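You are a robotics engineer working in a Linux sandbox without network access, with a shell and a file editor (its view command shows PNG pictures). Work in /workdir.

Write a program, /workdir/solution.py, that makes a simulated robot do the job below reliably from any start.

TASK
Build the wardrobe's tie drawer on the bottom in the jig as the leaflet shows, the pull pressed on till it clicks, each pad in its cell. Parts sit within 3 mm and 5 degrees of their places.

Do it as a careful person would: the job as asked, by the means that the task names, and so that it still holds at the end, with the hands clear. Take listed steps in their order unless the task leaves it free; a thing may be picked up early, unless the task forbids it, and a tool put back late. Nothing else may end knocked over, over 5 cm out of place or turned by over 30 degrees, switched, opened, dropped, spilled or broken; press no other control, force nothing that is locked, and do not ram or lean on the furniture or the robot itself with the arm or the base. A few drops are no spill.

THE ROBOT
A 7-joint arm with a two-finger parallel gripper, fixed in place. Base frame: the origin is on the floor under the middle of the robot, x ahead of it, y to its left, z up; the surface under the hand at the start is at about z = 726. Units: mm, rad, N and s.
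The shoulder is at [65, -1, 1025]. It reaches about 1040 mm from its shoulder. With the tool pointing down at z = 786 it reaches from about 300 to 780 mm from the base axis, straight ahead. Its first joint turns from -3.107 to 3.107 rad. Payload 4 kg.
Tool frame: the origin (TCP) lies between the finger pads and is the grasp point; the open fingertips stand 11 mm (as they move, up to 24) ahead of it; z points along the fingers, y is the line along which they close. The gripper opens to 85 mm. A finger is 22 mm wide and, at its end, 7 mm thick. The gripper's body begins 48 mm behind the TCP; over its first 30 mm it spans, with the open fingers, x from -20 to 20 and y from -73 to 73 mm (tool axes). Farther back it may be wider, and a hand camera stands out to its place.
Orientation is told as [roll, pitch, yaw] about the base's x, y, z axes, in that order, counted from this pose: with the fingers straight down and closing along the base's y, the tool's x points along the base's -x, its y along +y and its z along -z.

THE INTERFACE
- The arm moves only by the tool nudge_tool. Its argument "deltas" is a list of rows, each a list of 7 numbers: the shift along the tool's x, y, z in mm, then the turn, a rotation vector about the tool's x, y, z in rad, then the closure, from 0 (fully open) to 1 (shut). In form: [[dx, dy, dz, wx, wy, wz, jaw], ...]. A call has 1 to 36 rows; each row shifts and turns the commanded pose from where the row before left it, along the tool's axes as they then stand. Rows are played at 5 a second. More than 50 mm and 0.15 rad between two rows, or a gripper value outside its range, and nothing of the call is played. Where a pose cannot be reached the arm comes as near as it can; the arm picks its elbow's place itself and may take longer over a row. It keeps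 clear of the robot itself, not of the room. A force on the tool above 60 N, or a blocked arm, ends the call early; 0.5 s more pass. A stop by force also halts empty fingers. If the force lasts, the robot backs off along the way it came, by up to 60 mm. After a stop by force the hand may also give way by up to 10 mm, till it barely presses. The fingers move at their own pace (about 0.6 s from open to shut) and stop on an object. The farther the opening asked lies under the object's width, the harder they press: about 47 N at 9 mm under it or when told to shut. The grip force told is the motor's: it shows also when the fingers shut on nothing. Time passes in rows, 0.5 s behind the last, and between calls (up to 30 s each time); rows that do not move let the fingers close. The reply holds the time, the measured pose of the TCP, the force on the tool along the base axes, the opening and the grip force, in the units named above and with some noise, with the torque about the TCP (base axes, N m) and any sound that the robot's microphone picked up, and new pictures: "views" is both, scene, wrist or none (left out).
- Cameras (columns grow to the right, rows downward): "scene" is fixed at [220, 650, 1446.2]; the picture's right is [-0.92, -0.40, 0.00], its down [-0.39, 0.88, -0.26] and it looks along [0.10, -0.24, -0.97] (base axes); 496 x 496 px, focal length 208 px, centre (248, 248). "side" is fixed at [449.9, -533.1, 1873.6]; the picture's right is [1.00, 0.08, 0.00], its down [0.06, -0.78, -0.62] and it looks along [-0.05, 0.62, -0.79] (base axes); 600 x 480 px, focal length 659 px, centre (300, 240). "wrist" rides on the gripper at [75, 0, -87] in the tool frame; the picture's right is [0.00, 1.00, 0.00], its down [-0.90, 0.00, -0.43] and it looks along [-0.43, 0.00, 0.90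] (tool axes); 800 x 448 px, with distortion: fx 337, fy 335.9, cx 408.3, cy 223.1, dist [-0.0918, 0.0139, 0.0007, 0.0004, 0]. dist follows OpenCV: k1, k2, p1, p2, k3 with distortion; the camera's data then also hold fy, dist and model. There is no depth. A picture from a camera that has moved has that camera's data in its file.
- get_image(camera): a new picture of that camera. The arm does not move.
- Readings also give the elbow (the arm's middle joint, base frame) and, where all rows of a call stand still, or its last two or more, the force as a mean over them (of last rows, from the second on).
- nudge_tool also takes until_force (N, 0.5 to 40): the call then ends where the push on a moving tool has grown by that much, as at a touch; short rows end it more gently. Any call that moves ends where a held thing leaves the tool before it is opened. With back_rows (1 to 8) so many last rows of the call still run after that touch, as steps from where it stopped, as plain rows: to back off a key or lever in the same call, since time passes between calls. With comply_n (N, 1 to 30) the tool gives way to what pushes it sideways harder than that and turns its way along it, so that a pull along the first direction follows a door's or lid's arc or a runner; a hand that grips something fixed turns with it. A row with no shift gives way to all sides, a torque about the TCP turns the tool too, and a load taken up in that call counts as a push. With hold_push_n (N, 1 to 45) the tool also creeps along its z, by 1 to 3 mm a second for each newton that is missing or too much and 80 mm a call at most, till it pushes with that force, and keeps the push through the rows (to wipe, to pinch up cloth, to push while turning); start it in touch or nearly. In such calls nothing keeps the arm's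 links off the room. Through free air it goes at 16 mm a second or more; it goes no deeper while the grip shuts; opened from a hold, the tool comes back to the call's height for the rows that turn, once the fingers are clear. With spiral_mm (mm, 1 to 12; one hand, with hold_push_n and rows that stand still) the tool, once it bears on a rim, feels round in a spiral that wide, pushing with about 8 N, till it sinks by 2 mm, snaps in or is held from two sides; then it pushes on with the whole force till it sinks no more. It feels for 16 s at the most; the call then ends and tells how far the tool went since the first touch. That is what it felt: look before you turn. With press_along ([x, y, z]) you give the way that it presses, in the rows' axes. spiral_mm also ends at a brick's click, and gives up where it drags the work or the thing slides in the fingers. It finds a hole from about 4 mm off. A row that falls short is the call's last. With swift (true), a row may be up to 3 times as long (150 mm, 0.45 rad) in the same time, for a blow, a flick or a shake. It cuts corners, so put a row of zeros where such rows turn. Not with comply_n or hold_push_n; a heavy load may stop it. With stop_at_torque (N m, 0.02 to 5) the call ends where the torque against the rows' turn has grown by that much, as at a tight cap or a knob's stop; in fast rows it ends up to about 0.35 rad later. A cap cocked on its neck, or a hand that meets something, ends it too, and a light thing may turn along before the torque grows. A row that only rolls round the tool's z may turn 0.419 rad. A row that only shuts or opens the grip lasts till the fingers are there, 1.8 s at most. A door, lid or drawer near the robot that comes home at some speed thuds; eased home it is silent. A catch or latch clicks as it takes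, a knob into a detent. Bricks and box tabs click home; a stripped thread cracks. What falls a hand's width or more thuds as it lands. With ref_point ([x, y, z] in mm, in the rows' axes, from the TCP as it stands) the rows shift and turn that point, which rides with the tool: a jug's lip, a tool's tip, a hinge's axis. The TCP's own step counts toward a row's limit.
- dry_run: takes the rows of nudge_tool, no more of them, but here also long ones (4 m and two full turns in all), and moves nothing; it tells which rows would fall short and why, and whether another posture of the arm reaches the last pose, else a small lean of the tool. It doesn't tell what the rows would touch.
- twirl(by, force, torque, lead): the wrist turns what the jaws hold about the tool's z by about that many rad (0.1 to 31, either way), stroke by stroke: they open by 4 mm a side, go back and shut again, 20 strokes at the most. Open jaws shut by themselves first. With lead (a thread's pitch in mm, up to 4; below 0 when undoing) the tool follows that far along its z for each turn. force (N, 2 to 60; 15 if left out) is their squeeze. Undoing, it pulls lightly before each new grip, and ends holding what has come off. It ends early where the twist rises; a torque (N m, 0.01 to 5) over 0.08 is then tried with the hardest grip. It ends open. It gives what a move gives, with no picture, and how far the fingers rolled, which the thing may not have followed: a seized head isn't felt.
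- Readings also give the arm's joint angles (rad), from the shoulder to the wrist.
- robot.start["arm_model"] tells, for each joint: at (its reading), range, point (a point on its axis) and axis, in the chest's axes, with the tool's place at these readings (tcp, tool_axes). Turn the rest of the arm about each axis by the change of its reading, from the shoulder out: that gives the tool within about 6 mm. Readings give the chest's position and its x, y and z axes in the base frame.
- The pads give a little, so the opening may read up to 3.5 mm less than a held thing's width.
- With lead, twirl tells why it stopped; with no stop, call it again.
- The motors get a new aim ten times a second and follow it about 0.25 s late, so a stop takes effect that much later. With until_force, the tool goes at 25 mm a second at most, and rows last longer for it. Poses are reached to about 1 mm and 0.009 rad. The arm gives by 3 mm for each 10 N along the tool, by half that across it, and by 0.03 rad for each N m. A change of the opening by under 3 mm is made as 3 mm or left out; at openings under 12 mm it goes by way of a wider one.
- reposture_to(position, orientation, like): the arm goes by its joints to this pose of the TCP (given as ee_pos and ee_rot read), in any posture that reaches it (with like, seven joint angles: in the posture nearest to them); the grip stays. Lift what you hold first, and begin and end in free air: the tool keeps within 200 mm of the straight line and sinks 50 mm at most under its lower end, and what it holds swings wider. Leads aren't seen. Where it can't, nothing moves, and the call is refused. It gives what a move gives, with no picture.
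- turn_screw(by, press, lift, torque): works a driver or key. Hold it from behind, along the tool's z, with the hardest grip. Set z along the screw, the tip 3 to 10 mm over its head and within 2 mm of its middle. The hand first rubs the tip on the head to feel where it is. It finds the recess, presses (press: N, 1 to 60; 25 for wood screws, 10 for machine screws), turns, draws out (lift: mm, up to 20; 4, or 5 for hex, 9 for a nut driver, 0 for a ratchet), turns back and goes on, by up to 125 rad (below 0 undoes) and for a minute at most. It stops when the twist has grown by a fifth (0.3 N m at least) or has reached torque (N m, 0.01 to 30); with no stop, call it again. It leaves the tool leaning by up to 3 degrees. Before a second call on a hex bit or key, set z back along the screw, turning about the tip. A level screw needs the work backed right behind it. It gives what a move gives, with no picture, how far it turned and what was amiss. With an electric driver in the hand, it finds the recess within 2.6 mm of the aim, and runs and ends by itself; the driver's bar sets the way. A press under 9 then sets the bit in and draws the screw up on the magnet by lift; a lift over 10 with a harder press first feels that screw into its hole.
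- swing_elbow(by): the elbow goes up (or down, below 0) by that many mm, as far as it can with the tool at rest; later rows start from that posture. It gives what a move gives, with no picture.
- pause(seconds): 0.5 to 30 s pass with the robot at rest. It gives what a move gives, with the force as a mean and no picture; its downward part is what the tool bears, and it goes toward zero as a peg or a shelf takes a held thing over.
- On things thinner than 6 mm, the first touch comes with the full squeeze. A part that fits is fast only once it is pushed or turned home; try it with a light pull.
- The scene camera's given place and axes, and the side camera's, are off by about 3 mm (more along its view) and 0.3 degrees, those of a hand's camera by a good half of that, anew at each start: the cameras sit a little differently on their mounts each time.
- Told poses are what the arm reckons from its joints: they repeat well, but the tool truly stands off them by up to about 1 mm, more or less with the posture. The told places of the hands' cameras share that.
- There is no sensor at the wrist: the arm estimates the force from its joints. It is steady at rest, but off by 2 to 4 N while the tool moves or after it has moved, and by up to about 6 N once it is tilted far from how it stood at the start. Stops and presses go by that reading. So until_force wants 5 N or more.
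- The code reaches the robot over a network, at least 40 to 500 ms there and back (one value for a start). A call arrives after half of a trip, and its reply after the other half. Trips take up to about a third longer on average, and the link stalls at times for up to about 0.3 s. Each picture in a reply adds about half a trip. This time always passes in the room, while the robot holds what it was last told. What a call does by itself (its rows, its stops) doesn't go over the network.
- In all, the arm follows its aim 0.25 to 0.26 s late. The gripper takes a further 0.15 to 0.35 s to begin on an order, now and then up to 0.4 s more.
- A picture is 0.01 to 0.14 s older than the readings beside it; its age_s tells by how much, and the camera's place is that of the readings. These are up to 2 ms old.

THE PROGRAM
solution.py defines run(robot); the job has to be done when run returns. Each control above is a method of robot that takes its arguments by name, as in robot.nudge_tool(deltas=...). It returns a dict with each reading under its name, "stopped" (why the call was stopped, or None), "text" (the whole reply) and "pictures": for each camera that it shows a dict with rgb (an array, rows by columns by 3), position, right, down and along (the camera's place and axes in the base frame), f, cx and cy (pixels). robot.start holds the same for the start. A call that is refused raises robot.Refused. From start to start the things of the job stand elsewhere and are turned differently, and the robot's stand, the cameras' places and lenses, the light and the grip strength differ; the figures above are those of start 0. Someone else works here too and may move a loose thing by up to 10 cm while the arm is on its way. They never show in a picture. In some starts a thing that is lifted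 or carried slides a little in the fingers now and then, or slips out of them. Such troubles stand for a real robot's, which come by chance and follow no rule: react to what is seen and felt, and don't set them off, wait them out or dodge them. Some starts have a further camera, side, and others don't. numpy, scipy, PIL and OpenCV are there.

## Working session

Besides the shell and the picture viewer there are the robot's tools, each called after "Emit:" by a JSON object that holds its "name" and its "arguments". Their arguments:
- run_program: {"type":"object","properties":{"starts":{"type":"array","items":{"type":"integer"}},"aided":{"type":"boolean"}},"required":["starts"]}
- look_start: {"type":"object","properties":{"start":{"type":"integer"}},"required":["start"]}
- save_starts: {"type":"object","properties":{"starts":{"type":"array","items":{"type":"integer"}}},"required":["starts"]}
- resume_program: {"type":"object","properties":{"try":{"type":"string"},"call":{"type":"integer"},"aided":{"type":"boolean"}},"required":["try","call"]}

Start 0 reads:
clock: 0.0
ee_pos: [171.2, 426.9, 1038.1]
ee_rot: [0.0, 0.0, 0.0]
wrist_force: [0.0, 0.0, 0.0]
torque: [0.0, 0.0, 0.0]
opening: 85.3
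grasp_force: 0.1
joint angles: [1.304, 0.33, -0.012, 1.484, 0.003, 1.328, 1.826]
elbow: [101.0, 129.9, 1423.1]
chest position: [-0.0, -0.2, 1024.9]
chest axes: [[1.0, 0.0, 0.0], [0.0, 1.0, 0.0], [0.0, 0.0, 1.0]]
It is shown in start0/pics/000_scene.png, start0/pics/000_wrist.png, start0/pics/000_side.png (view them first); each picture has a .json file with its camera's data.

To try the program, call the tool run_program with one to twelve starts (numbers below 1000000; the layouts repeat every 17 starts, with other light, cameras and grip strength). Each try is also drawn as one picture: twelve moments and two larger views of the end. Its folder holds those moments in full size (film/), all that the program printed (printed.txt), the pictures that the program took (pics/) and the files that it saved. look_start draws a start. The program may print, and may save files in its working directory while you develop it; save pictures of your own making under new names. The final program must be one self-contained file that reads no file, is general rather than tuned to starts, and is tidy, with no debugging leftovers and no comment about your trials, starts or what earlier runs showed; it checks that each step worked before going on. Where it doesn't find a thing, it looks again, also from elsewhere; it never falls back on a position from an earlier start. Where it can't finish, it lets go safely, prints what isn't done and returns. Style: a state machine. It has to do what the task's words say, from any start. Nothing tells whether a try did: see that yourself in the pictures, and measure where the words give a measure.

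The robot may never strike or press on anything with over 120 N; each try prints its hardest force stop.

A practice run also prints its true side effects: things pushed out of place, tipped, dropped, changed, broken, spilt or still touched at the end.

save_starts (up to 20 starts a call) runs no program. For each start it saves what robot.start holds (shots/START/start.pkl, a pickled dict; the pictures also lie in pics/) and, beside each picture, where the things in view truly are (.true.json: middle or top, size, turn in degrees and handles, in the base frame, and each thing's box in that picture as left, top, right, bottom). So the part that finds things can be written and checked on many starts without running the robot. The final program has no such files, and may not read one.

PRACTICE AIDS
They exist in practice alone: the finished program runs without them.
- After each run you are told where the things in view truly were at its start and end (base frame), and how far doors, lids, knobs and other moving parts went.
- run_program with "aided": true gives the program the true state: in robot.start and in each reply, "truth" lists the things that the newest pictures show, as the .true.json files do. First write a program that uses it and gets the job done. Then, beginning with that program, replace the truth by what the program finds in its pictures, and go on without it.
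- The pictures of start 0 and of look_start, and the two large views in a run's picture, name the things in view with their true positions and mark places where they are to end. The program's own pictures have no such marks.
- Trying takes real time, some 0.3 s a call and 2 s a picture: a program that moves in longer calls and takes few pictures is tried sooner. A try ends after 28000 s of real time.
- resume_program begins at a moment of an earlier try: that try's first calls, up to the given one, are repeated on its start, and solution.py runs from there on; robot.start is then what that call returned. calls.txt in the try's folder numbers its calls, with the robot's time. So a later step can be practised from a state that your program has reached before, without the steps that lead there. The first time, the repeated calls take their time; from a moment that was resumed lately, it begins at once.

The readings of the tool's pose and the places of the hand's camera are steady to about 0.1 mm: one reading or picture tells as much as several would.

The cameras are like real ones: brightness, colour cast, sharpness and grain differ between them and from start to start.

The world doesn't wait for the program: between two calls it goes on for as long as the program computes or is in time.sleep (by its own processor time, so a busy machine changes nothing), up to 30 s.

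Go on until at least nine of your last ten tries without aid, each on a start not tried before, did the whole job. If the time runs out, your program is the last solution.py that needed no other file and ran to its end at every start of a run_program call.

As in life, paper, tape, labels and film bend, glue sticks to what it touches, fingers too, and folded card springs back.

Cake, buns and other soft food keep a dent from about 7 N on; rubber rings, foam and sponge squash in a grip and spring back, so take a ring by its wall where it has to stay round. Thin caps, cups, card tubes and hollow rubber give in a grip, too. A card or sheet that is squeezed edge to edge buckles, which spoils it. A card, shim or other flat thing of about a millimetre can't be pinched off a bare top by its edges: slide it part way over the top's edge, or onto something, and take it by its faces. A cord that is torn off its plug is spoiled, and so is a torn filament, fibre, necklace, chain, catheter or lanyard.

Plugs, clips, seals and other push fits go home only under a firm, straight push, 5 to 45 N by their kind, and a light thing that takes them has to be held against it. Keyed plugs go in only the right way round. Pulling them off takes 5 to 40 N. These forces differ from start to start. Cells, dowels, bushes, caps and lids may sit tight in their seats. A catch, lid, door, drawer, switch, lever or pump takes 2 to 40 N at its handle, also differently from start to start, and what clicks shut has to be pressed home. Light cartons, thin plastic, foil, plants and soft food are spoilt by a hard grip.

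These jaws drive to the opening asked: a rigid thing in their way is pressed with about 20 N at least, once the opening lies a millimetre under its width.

```bash
cd /workdir; ls -laR . | head -50; for f in start0/pics/*.json; do echo $f; cat $f; echo; done
```

```text
.:
total 16
drwxr-xr-x  4 agent agent 4096 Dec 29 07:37 .
drwxr-xr-x 22 root  root  4096 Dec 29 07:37 ..
drwxr-xr-x  2 agent agent 4096 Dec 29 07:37 pics
drwxr-xr-x  3 agent agent 4096 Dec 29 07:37 start0

./pics:
total 8
drwxr-xr-x 2 agent agent 4096 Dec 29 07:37 .
drwxr-xr-x 4 agent agent 4096 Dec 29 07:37 ..

./start0:
total 12
drwxr-xr-x 3 agent agent 4096 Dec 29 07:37 .
drwxr-xr-x 4 agent agent 4096 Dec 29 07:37 ..
drwxr-xr-x 2 agent agent 4096 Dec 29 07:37 pics

./start0/pics:
total 1312
drwxr-xr-x 2 agent agent   4096 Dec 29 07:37 .
drwxr-xr-x 3 agent agent   4096 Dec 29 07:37 ..
-rw-r--r-- 1 agent agent    197 Jan  1  1970 000_scene.json
-rw-r--r-- 1 agent agent 370086 Jan  1  1970 000_scene.png
-rw-r--r-- 1 agent agent    195 Jan  1  1970 000_side.json
-rw-r--r-- 1 agent agent 483296 Jan  1  1970 000_side.png
-rw-r--r-- 1 agent agent    270 Jan  1  1970 000_wrist.json
-rw-r--r-- 1 agent agent 462910 Jan  1  1970 000_wrist.png
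start0/pics/000_scene.json
{"position": [220.0, 650.0, 1446.2], "right": [-0.9163, -0.4006, 0.0], "down": [-0.3867, 0.8845, -0.2611], "along": [0.1046, -0.2392, -0.9653], "f": 208.3, "cx": 248.0, "cy": 248.0, "age_s": 0.071}
start0/pics/000_side.json
{"position": [449.9, -533.1, 1873.6], "right": [0.9971, 0.0763, 0.0], "down": [0.0599, -0.7827, -0.6195], "along": [-0.0473, 0.6177, -0.785], "f": 659.4, "cx": 300.0, "cy": 240.0, "age_s": 0.067}
start0/pics/000_wrist.json
{"position": [96.9, 427.3, 1125.3], "right": [-0.0013, 1.0, 0.0011], "down": [0.9033, 0.0007, 0.4289], "along": [0.4289, 0.0015, -0.9033], "f": 337.0, "cx": 408.3, "cy": 223.1, "fy": 335.9, "dist": [-0.0918, 0.0139, 0.0007, 0.0004, 0], "model": "radial", "age_s": 0.042}
```

View /workdir/start0/pics/000_scene.png

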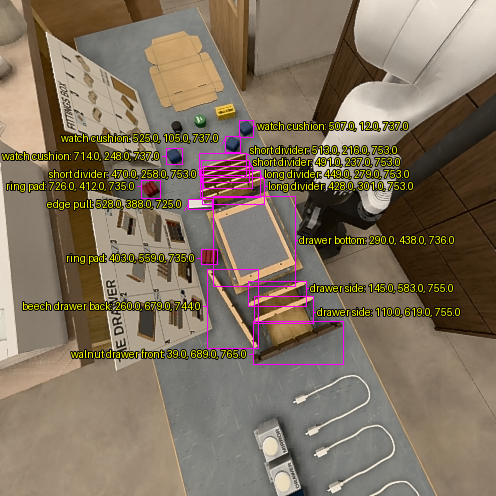

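View /workdir/start0/pics/000_wrist.png

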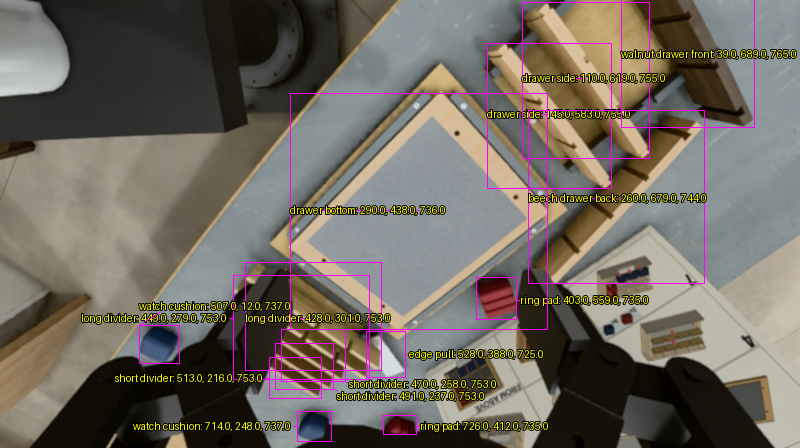

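View /workdir/start0/pics/000_side.png

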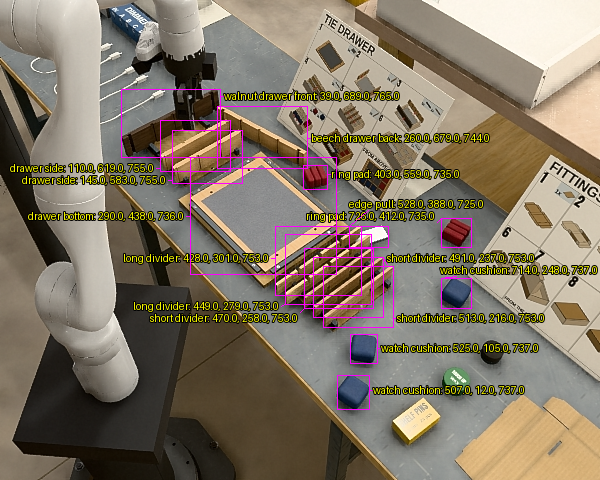

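Emit:
{"name": "save_starts", "arguments": {"starts": [0,1,2,3,4,5,6,7,8,9,10,11,12,13,14,15,16]}}

```text
shots/0: start.pkl, pics/000_scene.true.json, pics/000_wrist.true.json, pics/000_side.true.json
shots/1: start.pkl, pics/000_scene.true.json, pics/000_wrist.true.json, pics/000_side.true.json
shots/2: start.pkl, pics/000_scene.true.json, pics/000_wrist.true.json, pics/000_side.true.json
shots/3: start.pkl, pics/000_scene.true.json, pics/000_wrist.true.json, pics/000_side.true.json
shots/4: start.pkl, pics/000_scene.true.json, pics/000_wrist.true.json, pics/000_side.true.json
shots/5: start.pkl, pics/000_scene.true.json, pics/000_wrist.true.json, pics/000_side.true.json
shots/6: start.pkl, pics/000_scene.true.json, pics/000_wrist.true.json, pics/000_side.true.json
shots/7: start.pkl, pics/000_scene.true.json, pics/000_wrist.true.json, pics/000_side.true.json
shots/8: start.pkl, pics/000_scene.true.json, pics/000_wrist.true.json, pics/000_side.true.json
shots/9: start.pkl, pics/000_scene.true.json, pics/000_wrist.true.json, pics/000_side.true.json
shots/10: start.pkl, pics/000_scene.true.json, pics/000_wrist.true.json, pics/000_side.true.json
shots/11: start.pkl, pics/000_scene.true.json, pics/000_wrist.true.json, pics/000_side.true.json
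shots/12: start.pkl, pics/000_scene.true.json, pics/000_wrist.true.json, pics/000_side.true.json
shots/13: start.pkl, pics/000_scene.true.json, pics/000_wrist.true.json, pics/000_side.true.json
shots/14: start.pkl, pics/000_scene.true.json, pics/000_wrist.true.json, pics/000_side.true.json
shots/15: start.pkl, pics/000_scene.true.json, pics/000_wrist.true.json, pics/000_side.true.json
shots/16: start.pkl, pics/000_scene.true.json, pics/000_wrist.true.json, pics/000_side.true.json
```

```bash
cd /workdir; nproc; free -g; python3 -c "import cv2, scipy, numpy, PIL; print(cv2.__version__, scipy.__version__, numpy.__version__, PIL.__version__)"; python3 --version; pip list 2>/dev/null | head -50
```

```text
2
               total        used        free      shared  buff/cache   available
Mem:               3           0           3           0           0           3
Swap:              0           0           0
4.12.0 1.16.1 2.3.5 12.3.0
Python 3.13.15
```

```bash
cd /workdir; ls shots/0 shots/0/pics; cat shots/0/pics/000_scene.true.json; echo; python3 -c "
import pickle
d=pickle.load(open('shots/0/start.pkl','rb'))
for k,v in d.items():
    if k=='pictures':
        for c,p in v.items(): print(c,{a:(b if a!='rgb' else b.shape) for a,b in p.items()})
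    else: print(k,v)
"
```

```text
shots/0:
pics
start.pkl

shots/0/pics:
000_scene.json
000_scene.png
000_scene.true.json
000_side.json
000_side.png
000_side.true.json
000_wrist.json
000_wrist.png
000_wrist.true.json
{"time_s": 0.0, "things": [{"name": "drawer side", "centre": [145.0, 583.0, 755.0], "size": [12.0, 192.0, 55.0], "yaw": -45.0, "tilt": 0, "foot_top_z": [728.0, 783.0], "box": [248, 281, 306, 306]}, {"name": "drawer side", "centre": [110.0, 619.0, 755.0], "size": [12.0, 192.0, 55.0], "yaw": 135.0, "tilt": 0, "foot_top_z": [728.0, 783.0], "box": [254, 296, 313, 323]}, {"name": "beech drawer back", "centre": [260.0, 679.0, 744.0], "size": [276.0, 12.0, 48.0], "yaw": 147.0, "tilt": 0, "foot_top_z": [720.0, 768.0], "box": [207, 269, 258, 348]}, {"name": "walnut drawer front", "centre": [39.0, 689.0, 765.0], "size": [276.0, 12.0, 60.0], "yaw": -135.0, "tilt": 0, "foot_top_z": [735.0, 795.0], "box": [253, 321, 343, 364]}, {"name": "long divider", "centre": [428.0, 301.0, 753.0], "size": [235.0, 6.0, 36.0], "yaw": 45.0, "tilt": 0, "foot_top_z": [735.0, 771.0], "box": [202, 177, 264, 204]}, {"name": "long divider", "centre": [449.0, 279.0, 753.0], "size": [235.0, 6.0, 36.0], "yaw": 45.0, "tilt": 0, "foot_top_z": [735.0, 771.0], "box": [200, 170, 260, 197]}, {"name": "short divider", "centre": [470.0, 258.0, 753.0], "size": [187.0, 6.0, 36.0], "yaw": 45.0, "tilt": 0, "foot_top_z": [735.0, 771.0], "box": [203, 166, 252, 188]}, {"name": "short divider", "centre": [491.0, 237.0, 753.0], "size": [187.0, 6.0, 36.0], "yaw": 45.0, "tilt": 0, "foot_top_z": [735.0, 771.0], "box": [201, 160, 249, 182]}, {"name": "short divider", "centre": [513.0, 216.0, 753.0], "size": [187.0, 6.0, 36.0], "yaw": 45.0, "tilt": 0, "foot_top_z": [735.0, 771.0], "box": [199, 153, 246, 175]}, {"name":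 "watch cushion", "centre": [507.0, 12.0, 737.0], "size": [48.0, 48.0, 34.0], "yaw": -122.0, "tilt": 0, "foot_top_z": [720.0, 754.0], "box": [239, 120, 253, 137]}, {"name": "watch cushion", "centre": [525.0, 105.0, 737.0], "size": [48.0, 48.0, 34.0], "yaw": -6.0, "tilt": 0, "foot_top_z": [720.0, 754.0], "box": [225, 136, 240, 152]}, {"name": "watch cushion", "centre": [714.0, 248.0, 737.0], "size": [48.0, 48.0, 34.0], "yaw": -123.0, "tilt": 0, "foot_top_z": [720.0, 754.0], "box": [166, 148, 182, 164]}, {"name": "ring pad", "centre": [726.0, 412.0, 735.0], "size": [48.0, 48.0, 30.0], "yaw": 148.0, "tilt": 0, "foot_top_z": [720.0, 750.0], "box": [141, 180, 160, 198]}, {"name": "ring pad", "centre": [403.0, 559.0, 735.0], "size": [48.0, 48.0, 30.0], "yaw": 112.0, "tilt": 0, "foot_top_z": [720.0, 750.0], "box": [201, 249, 217, 264]}, {"name": "edge pull", "centre": [528.0, 388.0, 725.0], "size": [90.0, 34.0, 11.0], "yaw": -153.0, "tilt": 0, "foot_top_z": [720.0, 731.0], "box": [188, 199, 212, 209]}, {"name": "drawer bottom", "centre": [290.0, 438.0, 736.0], "size": [276.0, 204.0, 9.0], "yaw": -45.0, "tilt": 0, "foot_top_z": [732.0, 741.0], "box": [213, 196, 295, 286]}]}
stopped None
text clock: 0.0
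ee_pos: [171.2, 426.9, 1038.1]
ee_rot: [0.0, 0.0, 0.0]
wrist_force: [0.0, 0.0, 0.0]
torque: [0.0, 0.0, 0.0]
opening: 85.3
grasp_force: 0.1
joint angles: [1.304, 0.33, -0.012, 1.484, 0.003, 1.328, 1.826]
elbow: [101.0, 129.9, 1423.1]
chest position: [-0.0, -0.2, 1024.9]
chest axes: [[1.0, 0.0, 0.0], [0.0, 1.0, 0.0], [0.0, 0.0, 1.0]]
clock 0.0
ee_pos [171.2, 426.9, 1038.1]
ee_rot [0.0, 0.0, 0.0]
wrist_force [0.0, 0.0, 0.0]
torque [0.0, 0.0, 0.0]
opening 85.3
grasp_force 0.1
joint angles [1.304, 0.33, -0.012, 1.484, 0.003, 1.328, 1.826]
elbow [101.0, 129.9, 1423.1]
chest position [-0.0, -0.2, 1024.9]
chest axes [[1.0, 0.0, 0.0], [0.0, 1.0, 0.0], [0.0, 0.0, 1.0]]
scene {'position': array([ 220. ,  650. , 1446.2]), 'right': array([-0.9163, -0.4006,  0.    ]), 'down': array([-0.3867,  0.8845, -0.2611]), 'along': array([ 0.1046, -0.2392, -0.9653]), 'f': 208.3, 'cx': 248.0, 'cy': 248.0, 'age_s': 0.071, 'rgb': (496, 496, 3)}
wrist {'position': array([  96.9,  427.3, 1125.3]), 'right': array([-0.0013,  1.    ,  0.0011]), 'down': array([9.033e-01, 7.000e-04, 4.289e-01]), 'along': array([ 0.4289,  0.0015, -0.9033]), 'f': 337.0, 'cx': 408.3, 'cy': 223.1, 'fy': 335.9, 'dist': array([-0.0918,  0.0139,  0.0007,  0.0004,  0.    ]), 'model': 'radial', 'age_s': 0.042, 'rgb': (448, 800, 3)}
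side {'position': array([ 449.9, -533.1, 1873.6]), 'right': array([0.9971, 0.0763, 0.    ]), 'down': array([ 0.0599, -0.7827, -0.6195]), 'along': array([-0.0473,  0.6177, -0.785 ]), 'f': 659.4, 'cx': 300.0, 'cy': 240.0, 'age_s': 0.067, 'rgb': (480, 600, 3)}
arm_model {'at': [1.30446, 0.32899, -0.01204, 1.48388, 0.00367, 1.3282, 1.82527], 'range': [[-3.05433, 3.05433], [-2.19911, 2.19911], [-3.05433, 3.05433], [0.03491, 2.53073], [-3.05433, 3.05433], [-2.04204, 2.04204], [-3.05433, 3.05433]], 'point': [[60.0, 0.0, -128.4], [65.2, -1.4, 0.0], [89.2, 62.5, 199.1], [101.0, 129.7, 398.2], [145.7, 327.1, 348.3], [171.3, 426.7, 322.9], [171.1, 426.9, 155.4]], 'axis': [[0.0, 0.0, 1.0], [-0.9647, 0.2633, 0.0], [-0.0851, -0.3117, -0.9464], [-0.9676, 0.2523, 0.0039], [-0.244, -0.9397, 0.2397], [-0.9679, 0.2514, 0.0003], [0.0001, -0.0005, 1.0]], 'slides': [False, False, False, False, False, False, False], 'tcp': [171.1, 426.9, 13.4], 'tool_axes': [[-1.0, -0.0004, 0.0001], [-0.0004, 1.0, 0.0005], [-0.0001, 0.0005, -1.0]]}
```

```bash
cd /workdir; cat > show.py <<'E'
import pickle,json,numpy as np
for s in range(17):
    d=pickle.load(open(f'shots/{s}/start.pkl','rb'))
    print('==',s,d['ee_pos'],d['ee_rot'],list(d['pictures'].keys()), d['chest position'], d['joint angles'])
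    for c,p in d['pictures'].items(): print('   ',c,p['position'],p['along'],p['f'],p['rgb'].shape)
    seen={}
    for c in d['pictures']:
        for t in json.load(open(f'shots/{s}/pics/000_{c}.true.json'))['things']:
            seen[(t['name'],tuple(t['centre']))]=t
    for t in seen.values(): print('     ',t['name'],t['centre'],t['size'],t['yaw'],t['tilt'],t['foot_top_z'])
E
python3 show.py | head -130
```

```text
== 0 [171.2, 426.9, 1038.1] [0.0, 0.0, 0.0] ['scene', 'wrist', 'side'] [-0.0, -0.2, 1024.9] [1.304, 0.33, -0.012, 1.484, 0.003, 1.328, 1.826]
    scene [ 220.   650.  1446.2] [ 0.1046 -0.2392 -0.9653] 208.3 (496, 496, 3)
    wrist [  96.9  427.3 1125.3] [ 0.4289  0.0015 -0.9033] 337.0 (448, 800, 3)
    side [ 449.9 -533.1 1873.6] [-0.0473  0.6177 -0.785 ] 659.4 (480, 600, 3)
      drawer side [145.0, 583.0, 755.0] [12.0, 192.0, 55.0] -45.0 0 [728.0, 783.0]
      drawer side [110.0, 619.0, 755.0] [12.0, 192.0, 55.0] 135.0 0 [728.0, 783.0]
      beech drawer back [260.0, 679.0, 744.0] [276.0, 12.0, 48.0] 147.0 0 [720.0, 768.0]
      walnut drawer front [39.0, 689.0, 765.0] [276.0, 12.0, 60.0] -135.0 0 [735.0, 795.0]
      long divider [428.0, 301.0, 753.0] [235.0, 6.0, 36.0] 45.0 0 [735.0, 771.0]
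      long divider [449.0, 279.0, 753.0] [235.0, 6.0, 36.0] 45.0 0 [735.0, 771.0]
      short divider [470.0, 258.0, 753.0] [187.0, 6.0, 36.0] 45.0 0 [735.0, 771.0]
      short divider [491.0, 237.0, 753.0] [187.0, 6.0, 36.0] 45.0 0 [735.0, 771.0]
      short divider [513.0, 216.0, 753.0] [187.0, 6.0, 36.0] 45.0 0 [735.0, 771.0]
      watch cushion [507.0, 12.0, 737.0] [48.0, 48.0, 34.0] -122.0 0 [720.0, 754.0]
      watch cushion [525.0, 105.0, 737.0] [48.0, 48.0, 34.0] -6.0 0 [720.0, 754.0]
      watch cushion [714.0, 248.0, 737.0] [48.0, 48.0, 34.0] -123.0 0 [720.0, 754.0]
      ring pad [726.0, 412.0, 735.0] [48.0, 48.0, 30.0] 148.0 0 [720.0, 750.0]
      ring pad [403.0, 559.0, 735.0] [48.0, 48.0, 30.0] 112.0 0 [720.0, 750.0]
      edge pull [528.0, 388.0, 725.0] [90.0, 34.0, 11.0] -153.0 0 [720.0, 731.0]
      drawer bottom [290.0, 438.0, 736.0] [276.0, 204.0, 9.0] -45.0 0 [732.0, 741.0]
== 1 [458.1, -38.3, 1043.9] [0.0, 0.0, 0.0] ['scene', 'wrist', 'side'] [0.1, 0.0, 1024.9] [2.15, -0.874, 1.316, 1.627, 0.85, 1.728, 2.353]
    scene [ 220.   500.  1446.2] [ 0.0763 -0.6103 -0.7885] 207.2 (496, 496, 3)
    wrist [ 382.1  -38.7 1131.1] [ 4.299e-01 -3.000e-04 -9.029e-01] 337.0 (448, 800, 3)
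    side [ -25.7  872.4 1640.8] [ 0.2783 -0.7121 -0.6446] 659.4 (480, 600, 3)
      drawer side [415.0, 160.0, 755.0] [12.0, 192.0, 55.0] -90.0 0 [728.0, 783.0]
      drawer side [415.0, 210.0, 755.0] [12.0, 192.0, 55.0] 90.0 0 [728.0, 783.0]
      beech drawer back [415.0, 260.0, 759.0] [276.0, 12.0, 48.0] -180.0 0 [735.0, 783.0]
      walnut drawer front [415.0, 310.0, 765.0] [276.0, 12.0, 60.0] -180.0 0 [735.0, 795.0]
      long divider [415.0, -240.0, 753.0] [235.0, 6.0, 36.0] 0.0 0 [735.0, 771.0]
      long divider [415.0, -270.0, 753.0] [235.0, 6.0, 36.0] 0.0 0 [735.0, 771.0]
      short divider [415.0, -300.0, 753.0] [187.0, 6.0, 36.0] 0.0 0 [735.0, 771.0]
      short divider [415.0, -330.0, 753.0] [187.0, 6.0, 36.0] 0.0 0 [735.0, 771.0]
      short divider [415.0, -360.0, 753.0] [187.0, 6.0, 36.0] 0.0 0 [735.0, 771.0]
      watch cushion [279.0, -360.0, 737.0] [48.0, 48.0, 34.0] -9.0 0 [720.0, 754.0]
      watch cushion [293.0, -495.0, 737.0] [48.0, 48.0, 34.0] -47.0 0 [720.0, 754.0]
      watch cushion [396.0, -504.0, 737.0] [48.0, 48.0, 34.0] 36.0 0 [720.0, 754.0]
      ring pad [523.0, -426.0, 735.0] [48.0, 48.0, 30.0] 90.0 0 [720.0, 750.0]
      ring pad [577.0, -296.0, 735.0] [48.0, 48.0, 30.0] 88.0 0 [720.0, 750.0]
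      edge pull [584.0, -45.0, 725.0] [90.0, 34.0, 11.0] -95.0 0 [720.0, 731.0]
      drawer bottom [415.0, -45.0, 736.0] [276.0, 204.0, 9.0] -90.0 0 [732.0, 741.0]
== 2 [512.5, -90.8, 1003.2] [0.0, 0.0, 0.0] ['scene', 'wrist', 'side'] [-0.1, -0.0, 1024.6] [0.312, 0.466, 0.791, 1.517, -0.337, 1.299, -2.627]
    scene [  50.   650.  1446.2] [ 0.2285 -0.475  -0.8498] 184.9 (496, 496, 3)
    wrist [ 437.2  -91.9 1090. ] [ 0.4307 -0.0015 -0.9024] 337.0 (448, 800, 3)
    side [-212.7  393.6 1631.2] [ 0.5731 -0.0504 -0.8179] 515.7 (480, 600, 3)
      drawer side [251.0, 548.0, 755.0] [12.0, 192.0, 55.0] -45.0 0 [728.0, 783.0]
      drawer side [216.0, 583.0, 755.0] [12.0, 192.0, 55.0] 135.0 0 [728.0, 783.0]
      beech drawer back [180.0, 619.0, 759.0] [276.0, 12.0, 48.0] -135.0 0 [735.0, 783.0]
      walnut drawer front [145.0, 654.0, 765.0] [276.0, 12.0, 60.0] -135.0 0 [735.0, 795.0]
      long divider [534.0, 265.0, 753.0] [235.0, 6.0, 36.0] 45.0 0 [735.0, 771.0]
      long divider [555.0, 244.0, 753.0] [235.0, 6.0, 36.0] 45.0 0 [735.0, 771.0]
      short divider [576.0, 223.0, 753.0] [187.0, 6.0, 36.0] 45.0 0 [735.0, 771.0]
      short divider [598.0, 202.0, 753.0] [187.0, 6.0, 36.0] 45.0 0 [735.0, 771.0]
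      short divider [619.0, 180.0, 753.0] [187.0, 6.0, 36.0] 45.0 0 [735.0, 771.0]
      watch cushion [645.0, -21.0, 737.0] [48.0, 48.0, 34.0] 92.0 0 [720.0, 754.0]
      watch cushion [764.0, 279.0, 737.0] [48.0, 48.0, 34.0] 61.0 0 [720.0, 754.0]
      watch cushion [633.0, 87.0, 737.0] [48.0, 48.0, 34.0] -53.0 0 [720.0, 754.0]
      ring pad [756.0, 160.0, 735.0] [48.0, 48.0, 30.0] 81.0 0 [720.0, 750.0]
      ring pad [676.0, 358.0, 735.0] [48.0, 48.0, 30.0] 50.0 0 [720.0, 750.0]
      edge pull [307.0, 697.0, 725.0] [90.0, 34.0, 11.0] -63.0 0 [720.0, 731.0]
      shelf pin pack [728.0, -71.0, 733.0] [75.0, 45.0, 26.0] 41.0 0 [720.0, 746.0]
== 3 [508.6, -26.9, 998.8] [0.0, 0.0, 0.002] ['scene', 'wrist', 'side'] [0.1, -0.0, 1024.8] [0.464, 0.44, 0.785, 1.566, -0.321, 1.271, -2.77]
    scene [ 220.  -500.  1446.2] [ 0.3565  0.4129 -0.8381] 244.4 (496, 496, 3)
    wrist [ 434.   -26.3 1085.8] [ 0.4303  0.0017 -0.9027] 337.0 (448, 800, 3)
    side [  26.4  746.4 1409.4] [ 0.418  -0.6491 -0.6356] 475.9 (480, 600, 3)
      drawer side [465.0, 260.0, 755.0] [12.0, 192.0, 55.0] -90.0 0 [728.0, 783.0]
      drawer side [465.0, 310.0, 755.0] [12.0, 192.0, 55.0] 90.0 0 [728.0, 783.0]
      beech drawer back [469.0, 478.0, 744.0] [276.0, 12.0, 48.0] -18.0 0 [720.0, 768.0]
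      walnut drawer front [465.0, 410.0, 765.0] [276.0, 12.0, 60.0] -180.0 0 [735.0, 795.0]
      long divider [465.0, -140.0, 753.0] [235.0, 6.0, 36.0] 0.0 0 [735.0, 771.0]
      long divider [465.0, -170.0, 753.0] [235.0, 6.0, 36.0] 0.0 0 [735.0, 771.0]
      short divider [465.0, -200.0, 753.0] [187.0, 6.0, 36.0] 0.0 0 [735.0, 771.0]
      short divider [465.0, -230.0, 753.0] [187.0, 6.0, 36.0] 0.0 0 [735.0, 771.0]
      short divider [465.0, -260.0, 753.0] [187.0, 6.0, 36.0] 0.0 0 [735.0, 771.0]
      watch cushion [758.0, -252.0, 737.0] [48.0, 48.0, 34.0] -102.0 0 [720.0, 754.0]
      watch cushion [605.0, -347.0, 737.0] [48.0, 48.0, 34.0] 84.0 0 [720.0, 754.0]
      watch cushion [373.0, -400.0, 737.0] [48.0, 48.0, 34.0] 72.0 0 [720.0, 754.0]
      ring pad [628.0, -436.0, 735.0] [48.0, 48.0, 30.0] -60.0 0 [720.0, 750.0]
      ring pad [647.0, -207.0, 735.0] [48.0, 48.0, 30.0] -169.0 0 [720.0, 750.0]
      edge pull [647.0, -98.0, 725.0] [90.0, 34.0, 11.0] -68.0 0 [720.0, 731.0]
      drawer bottom [465.0, 55.0, 736.0] [276.0, 204.0, 9.0] -90.0 0 [732.0, 741.0]
== 4 [292.0, 355.2, 983.3] [0.0, 0.0, 0.0] ['scene', 'wrist', 'side'] [-0.1, 0.1, 1024.7] [0.986, 0.333, -0.005, 1.662, 0.002, 1.147, 2.15]
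    scene [ 400.   500.  1286.2] [-0.1172 -0.0906 -0.989 ] 190.8 (496, 496, 3)
    wrist [ 216.4  354.5 1070.3] [ 4.296e-01 -2.000e-04 -9.030e-01] 337.0 (448, 800, 3)
    side [-400.2  478.1 1438.6] [ 0.7549 -0.1121 -0.6462] 552.8 (480, 600, 3)
      drawer side [216.0, 513.0, 755.0] [12.0, 192.0, 55.0] -45.0 0 [728.0, 783.0]
      drawer side [180.0, 548.0, 755.0] [12.0, 192.0, 55.0] 135.0 0 [728.0, 783.0]
      beech drawer back [145.0, 583.0, 759.0] [276.0, 12.0, 48.0] -135.0 0 [735.0, 783.0]
      walnut drawer front [110.0, 619.0, 765.0] [276.0, 12.0, 60.0] -135.0 0 [735.0, 795.0]
      long divider [499.0, 230.0, 753.0] [235.0, 6.0, 36.0] 45.0 0 [735.0, 771.0]
      long divider [520.0, 209.0, 753.0] [235.0, 6.0, 36.0] 45.0 0 [735.0, 771.0]
      short divider [541.0, 187.0, 753.0] [187.0, 6.0, 36.0] 45.0 0 [735.0, 771.0]
      short divider [562.0, 166.0, 753.0] [187.0, 6.0, 36.0] 45.0 0 [735.0, 771.0]
      short divider [583.0, 145.0, 753.0] [187.0, 6.0, 36.0] 45.0 0 [735.0, 771.0]
      watch cushion [617.0, -55.0, 737.0] [48.0, 48.0, 34.0] 106.0 0 [720.0, 754.0]
      watch cushion [458.0, 66.0, 737.0] [48.0, 48.0, 34.0] 115.0 0 [720.0, 754.0]
      watch cushion [539.0, -6.0, 737.0] [48.0, 48.0, 34.0] 165.0 0 [720.0, 754.0]
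      ring pad [707.0, 121.0, 735.0] [48.0, 48.0, 30.0] -145.0 0 [720.0, 750.0]
      ring pad [717.0, 303.0, 735.0] [48.0, 48.0, 30.0] -130.0 0 [720.0, 750.0]
      edge pull [464.0, 507.0, 725.0] [90.0, 34.0, 11.0] 81.0 0 [720.0, 731.0]
      drawer bottom [361.0, 368.0, 736.0] [276.0, 204.0, 9.0] -45.0 0 [732.0, 741.0]
== 5 [430.3, -161.1, 1073.6] [0.0, 0.0, 0.0] ['scene', 'wrist', 'side'] [-0.1, 0.0, 1024.7] [-0.033, 0.232, 0.492, 1.525, -0.11, 1.41, -2.611]
    scene [  50.   500.  1446.2] [ 0.5213 -0.5522 -0.6507] 224.3 (496, 496, 3)
    wrist [ 354.9 -161.8 1160.7] [ 0.4303  0.001  -0.9027] 337.0 (448, 800, 3)
    side [ -27.6  757.4 1828.4] [ 0.3461 -0.5236 -0.7785] 659.4 (480, 600, 3)
      drawer side [465.0, 260.0, 755.0] [12.0, 192.0, 55.0] -90.0 0 [728.0, 783.0]
      drawer side [465.0, 310.0, 755.0] [12.0, 192.0, 55.0] 90.0 0 [728.0, 783.0]
      beech drawer back [462.0, 360.0, 759.0] [276.0, 12.0, 48.0] -180.0 0 [735.0, 783.0]
      walnut drawer front [465.0, 410.0, 765.0] [276.0, 12.0, 60.0] -180.0 0 [735.0, 795.0]
      long divider [465.0, -140.0, 753.0] [235.0, 6.0, 36.0] 0.0 0 [735.0, 771.0]
      long divider [465.0, -170.0, 753.0] [235.0, 6.0, 36.0] 0.0 0 [735.0, 771.0]
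      short divider [465.0, -200.0, 753.0] [187.0, 6.0, 36.0] 0.0 0 [735.0, 771.0]
      short divider [465.0, -230.0, 753.0] [187.0, 6.0, 36.0] 0.0 0 [735.0, 771.0]
      short divider [465.0, -260.0, 753.0] [187.0, 6.0, 36.0] 0.0 0 [735.0, 771.0]
      watch cushion [521.0, -380.0, 737.0] [48.0, 48.0, 34.0] 104.0 0 [720.0, 754.0]
      watch cushion [659.0, -288.0, 737.0] [48.0, 48.0, 34.0] 112.0 0 [720.0, 754.0]
      watch cushion [298.0, -141.0, 737.0] [48.0, 48.0, 34.0] 160.0 0 [720.0, 754.0]
      ring pad [388.0, -349.0, 735.0] [48.0, 48.0, 30.0] 5.0 0 [720.0, 750.0]
      ring pad [656.0, -31.0, 735.0] [48.0, 48.0, 30.0] 71.0 0 [720.0, 750.0]
      edge pull [639.0, 128.0, 725.0] [90.0, 34.0, 11.0] -160.0 0 [720.0, 731.0]
      drawer bottom [465.0, 55.0, 736.0] [276.0, 204.0, 9.0] -90.0 0 [732.0, 741.0]
== 6 [453.9, 299.2, 1030.9] [0.002, 0.0, 0.0] ['scene', 'wrist', 'side'] [0.0, 0.2, 1024.6] [0.518, 0.469, -0.211, 1.306, 0.096, 1.375, 2.416]
    scene [  50.   500.  1286.2] [ 0.5378 -0.126  -0.8336] 171.3 (496, 496, 3)
    wrist [ 378.4  300.2 1117.8] [ 4.302e-01  3.000e-04 -9.028e-01] 337.0 (448, 800, 3)
    side [-312.2  630.4 1433.3] [ 0.6956 -0.2923 -0.6562] 509.1 (480, 600, 3)
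      drawer side [251.0, 477.0, 755.0] [12.0, 192.0, 55.0] -45.0 0 [728.0, 783.0]
      drawer side [216.0, 513.0, 755.0] [12.0, 192.0, 55.0] 135.0 0 [728.0, 783.0]
      beech drawer back [180.0, 548.0, 759.0] [276.0, 12.0, 48.0] -135.0 0 [735.0, 783.0]
      walnut drawer front [145.0, 583.0, 765.0] [276.0, 12.0, 60.0] -135.0 0 [735.0, 795.0]
      long divider [534.0, 194.0, 753.0] [235.0, 6.0, 36.0] 45.0 0 [735.0, 771.0]
      long divider [555.0, 173.0, 753.0] [235.0, 6.0, 36.0] 45.0 0 [735.0, 771.0]Traceback (most recent call last):
  File "/workdir/show.py", line 10, in <module>
    for t in seen.values(): print('     ',t['name'],t['centre'],t['size'],t['yaw'],t['tilt'],t['foot_top_z'])
                            ~~~~~^^^^^^^^^^^^^^^^^^^^^^^^^^^^^^^^^^^^^^^^^^^^^^^^^^^^^^^^^^^^^^^^^^^^^^^^^^^^
BrokenPipeError: [Errno 32] Broken pipe
```

```bash
cd /workdir; mkdir -p tmp; python3 -c "
import pickle,cv2,numpy as np
ims=[];ims2=[];ims3=[]
for s in range(17):
    d=pickle.load(open(f'shots/{s}/start.pkl','rb'))
    ims.append(cv2.resize(d['pictures']['scene']['rgb'],(496,496)))
    ims2.append(cv2.resize(d['pictures']['side']['rgb'],(600,480)))
    ims3.append(cv2.resize(d['pictures']['wrist']['rgb'],(800,448)))
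def grid(l,n):
    l=l+[np.zeros_like(l[0])]*((-len(l))%n)
    return np.vstack([np.hstack(l[i:i+n]) for i in range(0,len(l),n)])[:,:,::-1]
cv2.imwrite('tmp/scene_a.png',grid(ims[:9],3));cv2.imwrite('tmp/scene_b.png',grid(ims[9:],3))
cv2.imwrite('tmp/side_a.png',grid(ims2[:9],3));cv2.imwrite('tmp/side_b.png',grid(ims2[9:],3))
cv2.imwrite('tmp/wr_a.png',grid(ims3[:8],2));cv2.imwrite('tmp/wr_b.png',grid(ims3[8:],2))
"
```

```text
(no output)
```

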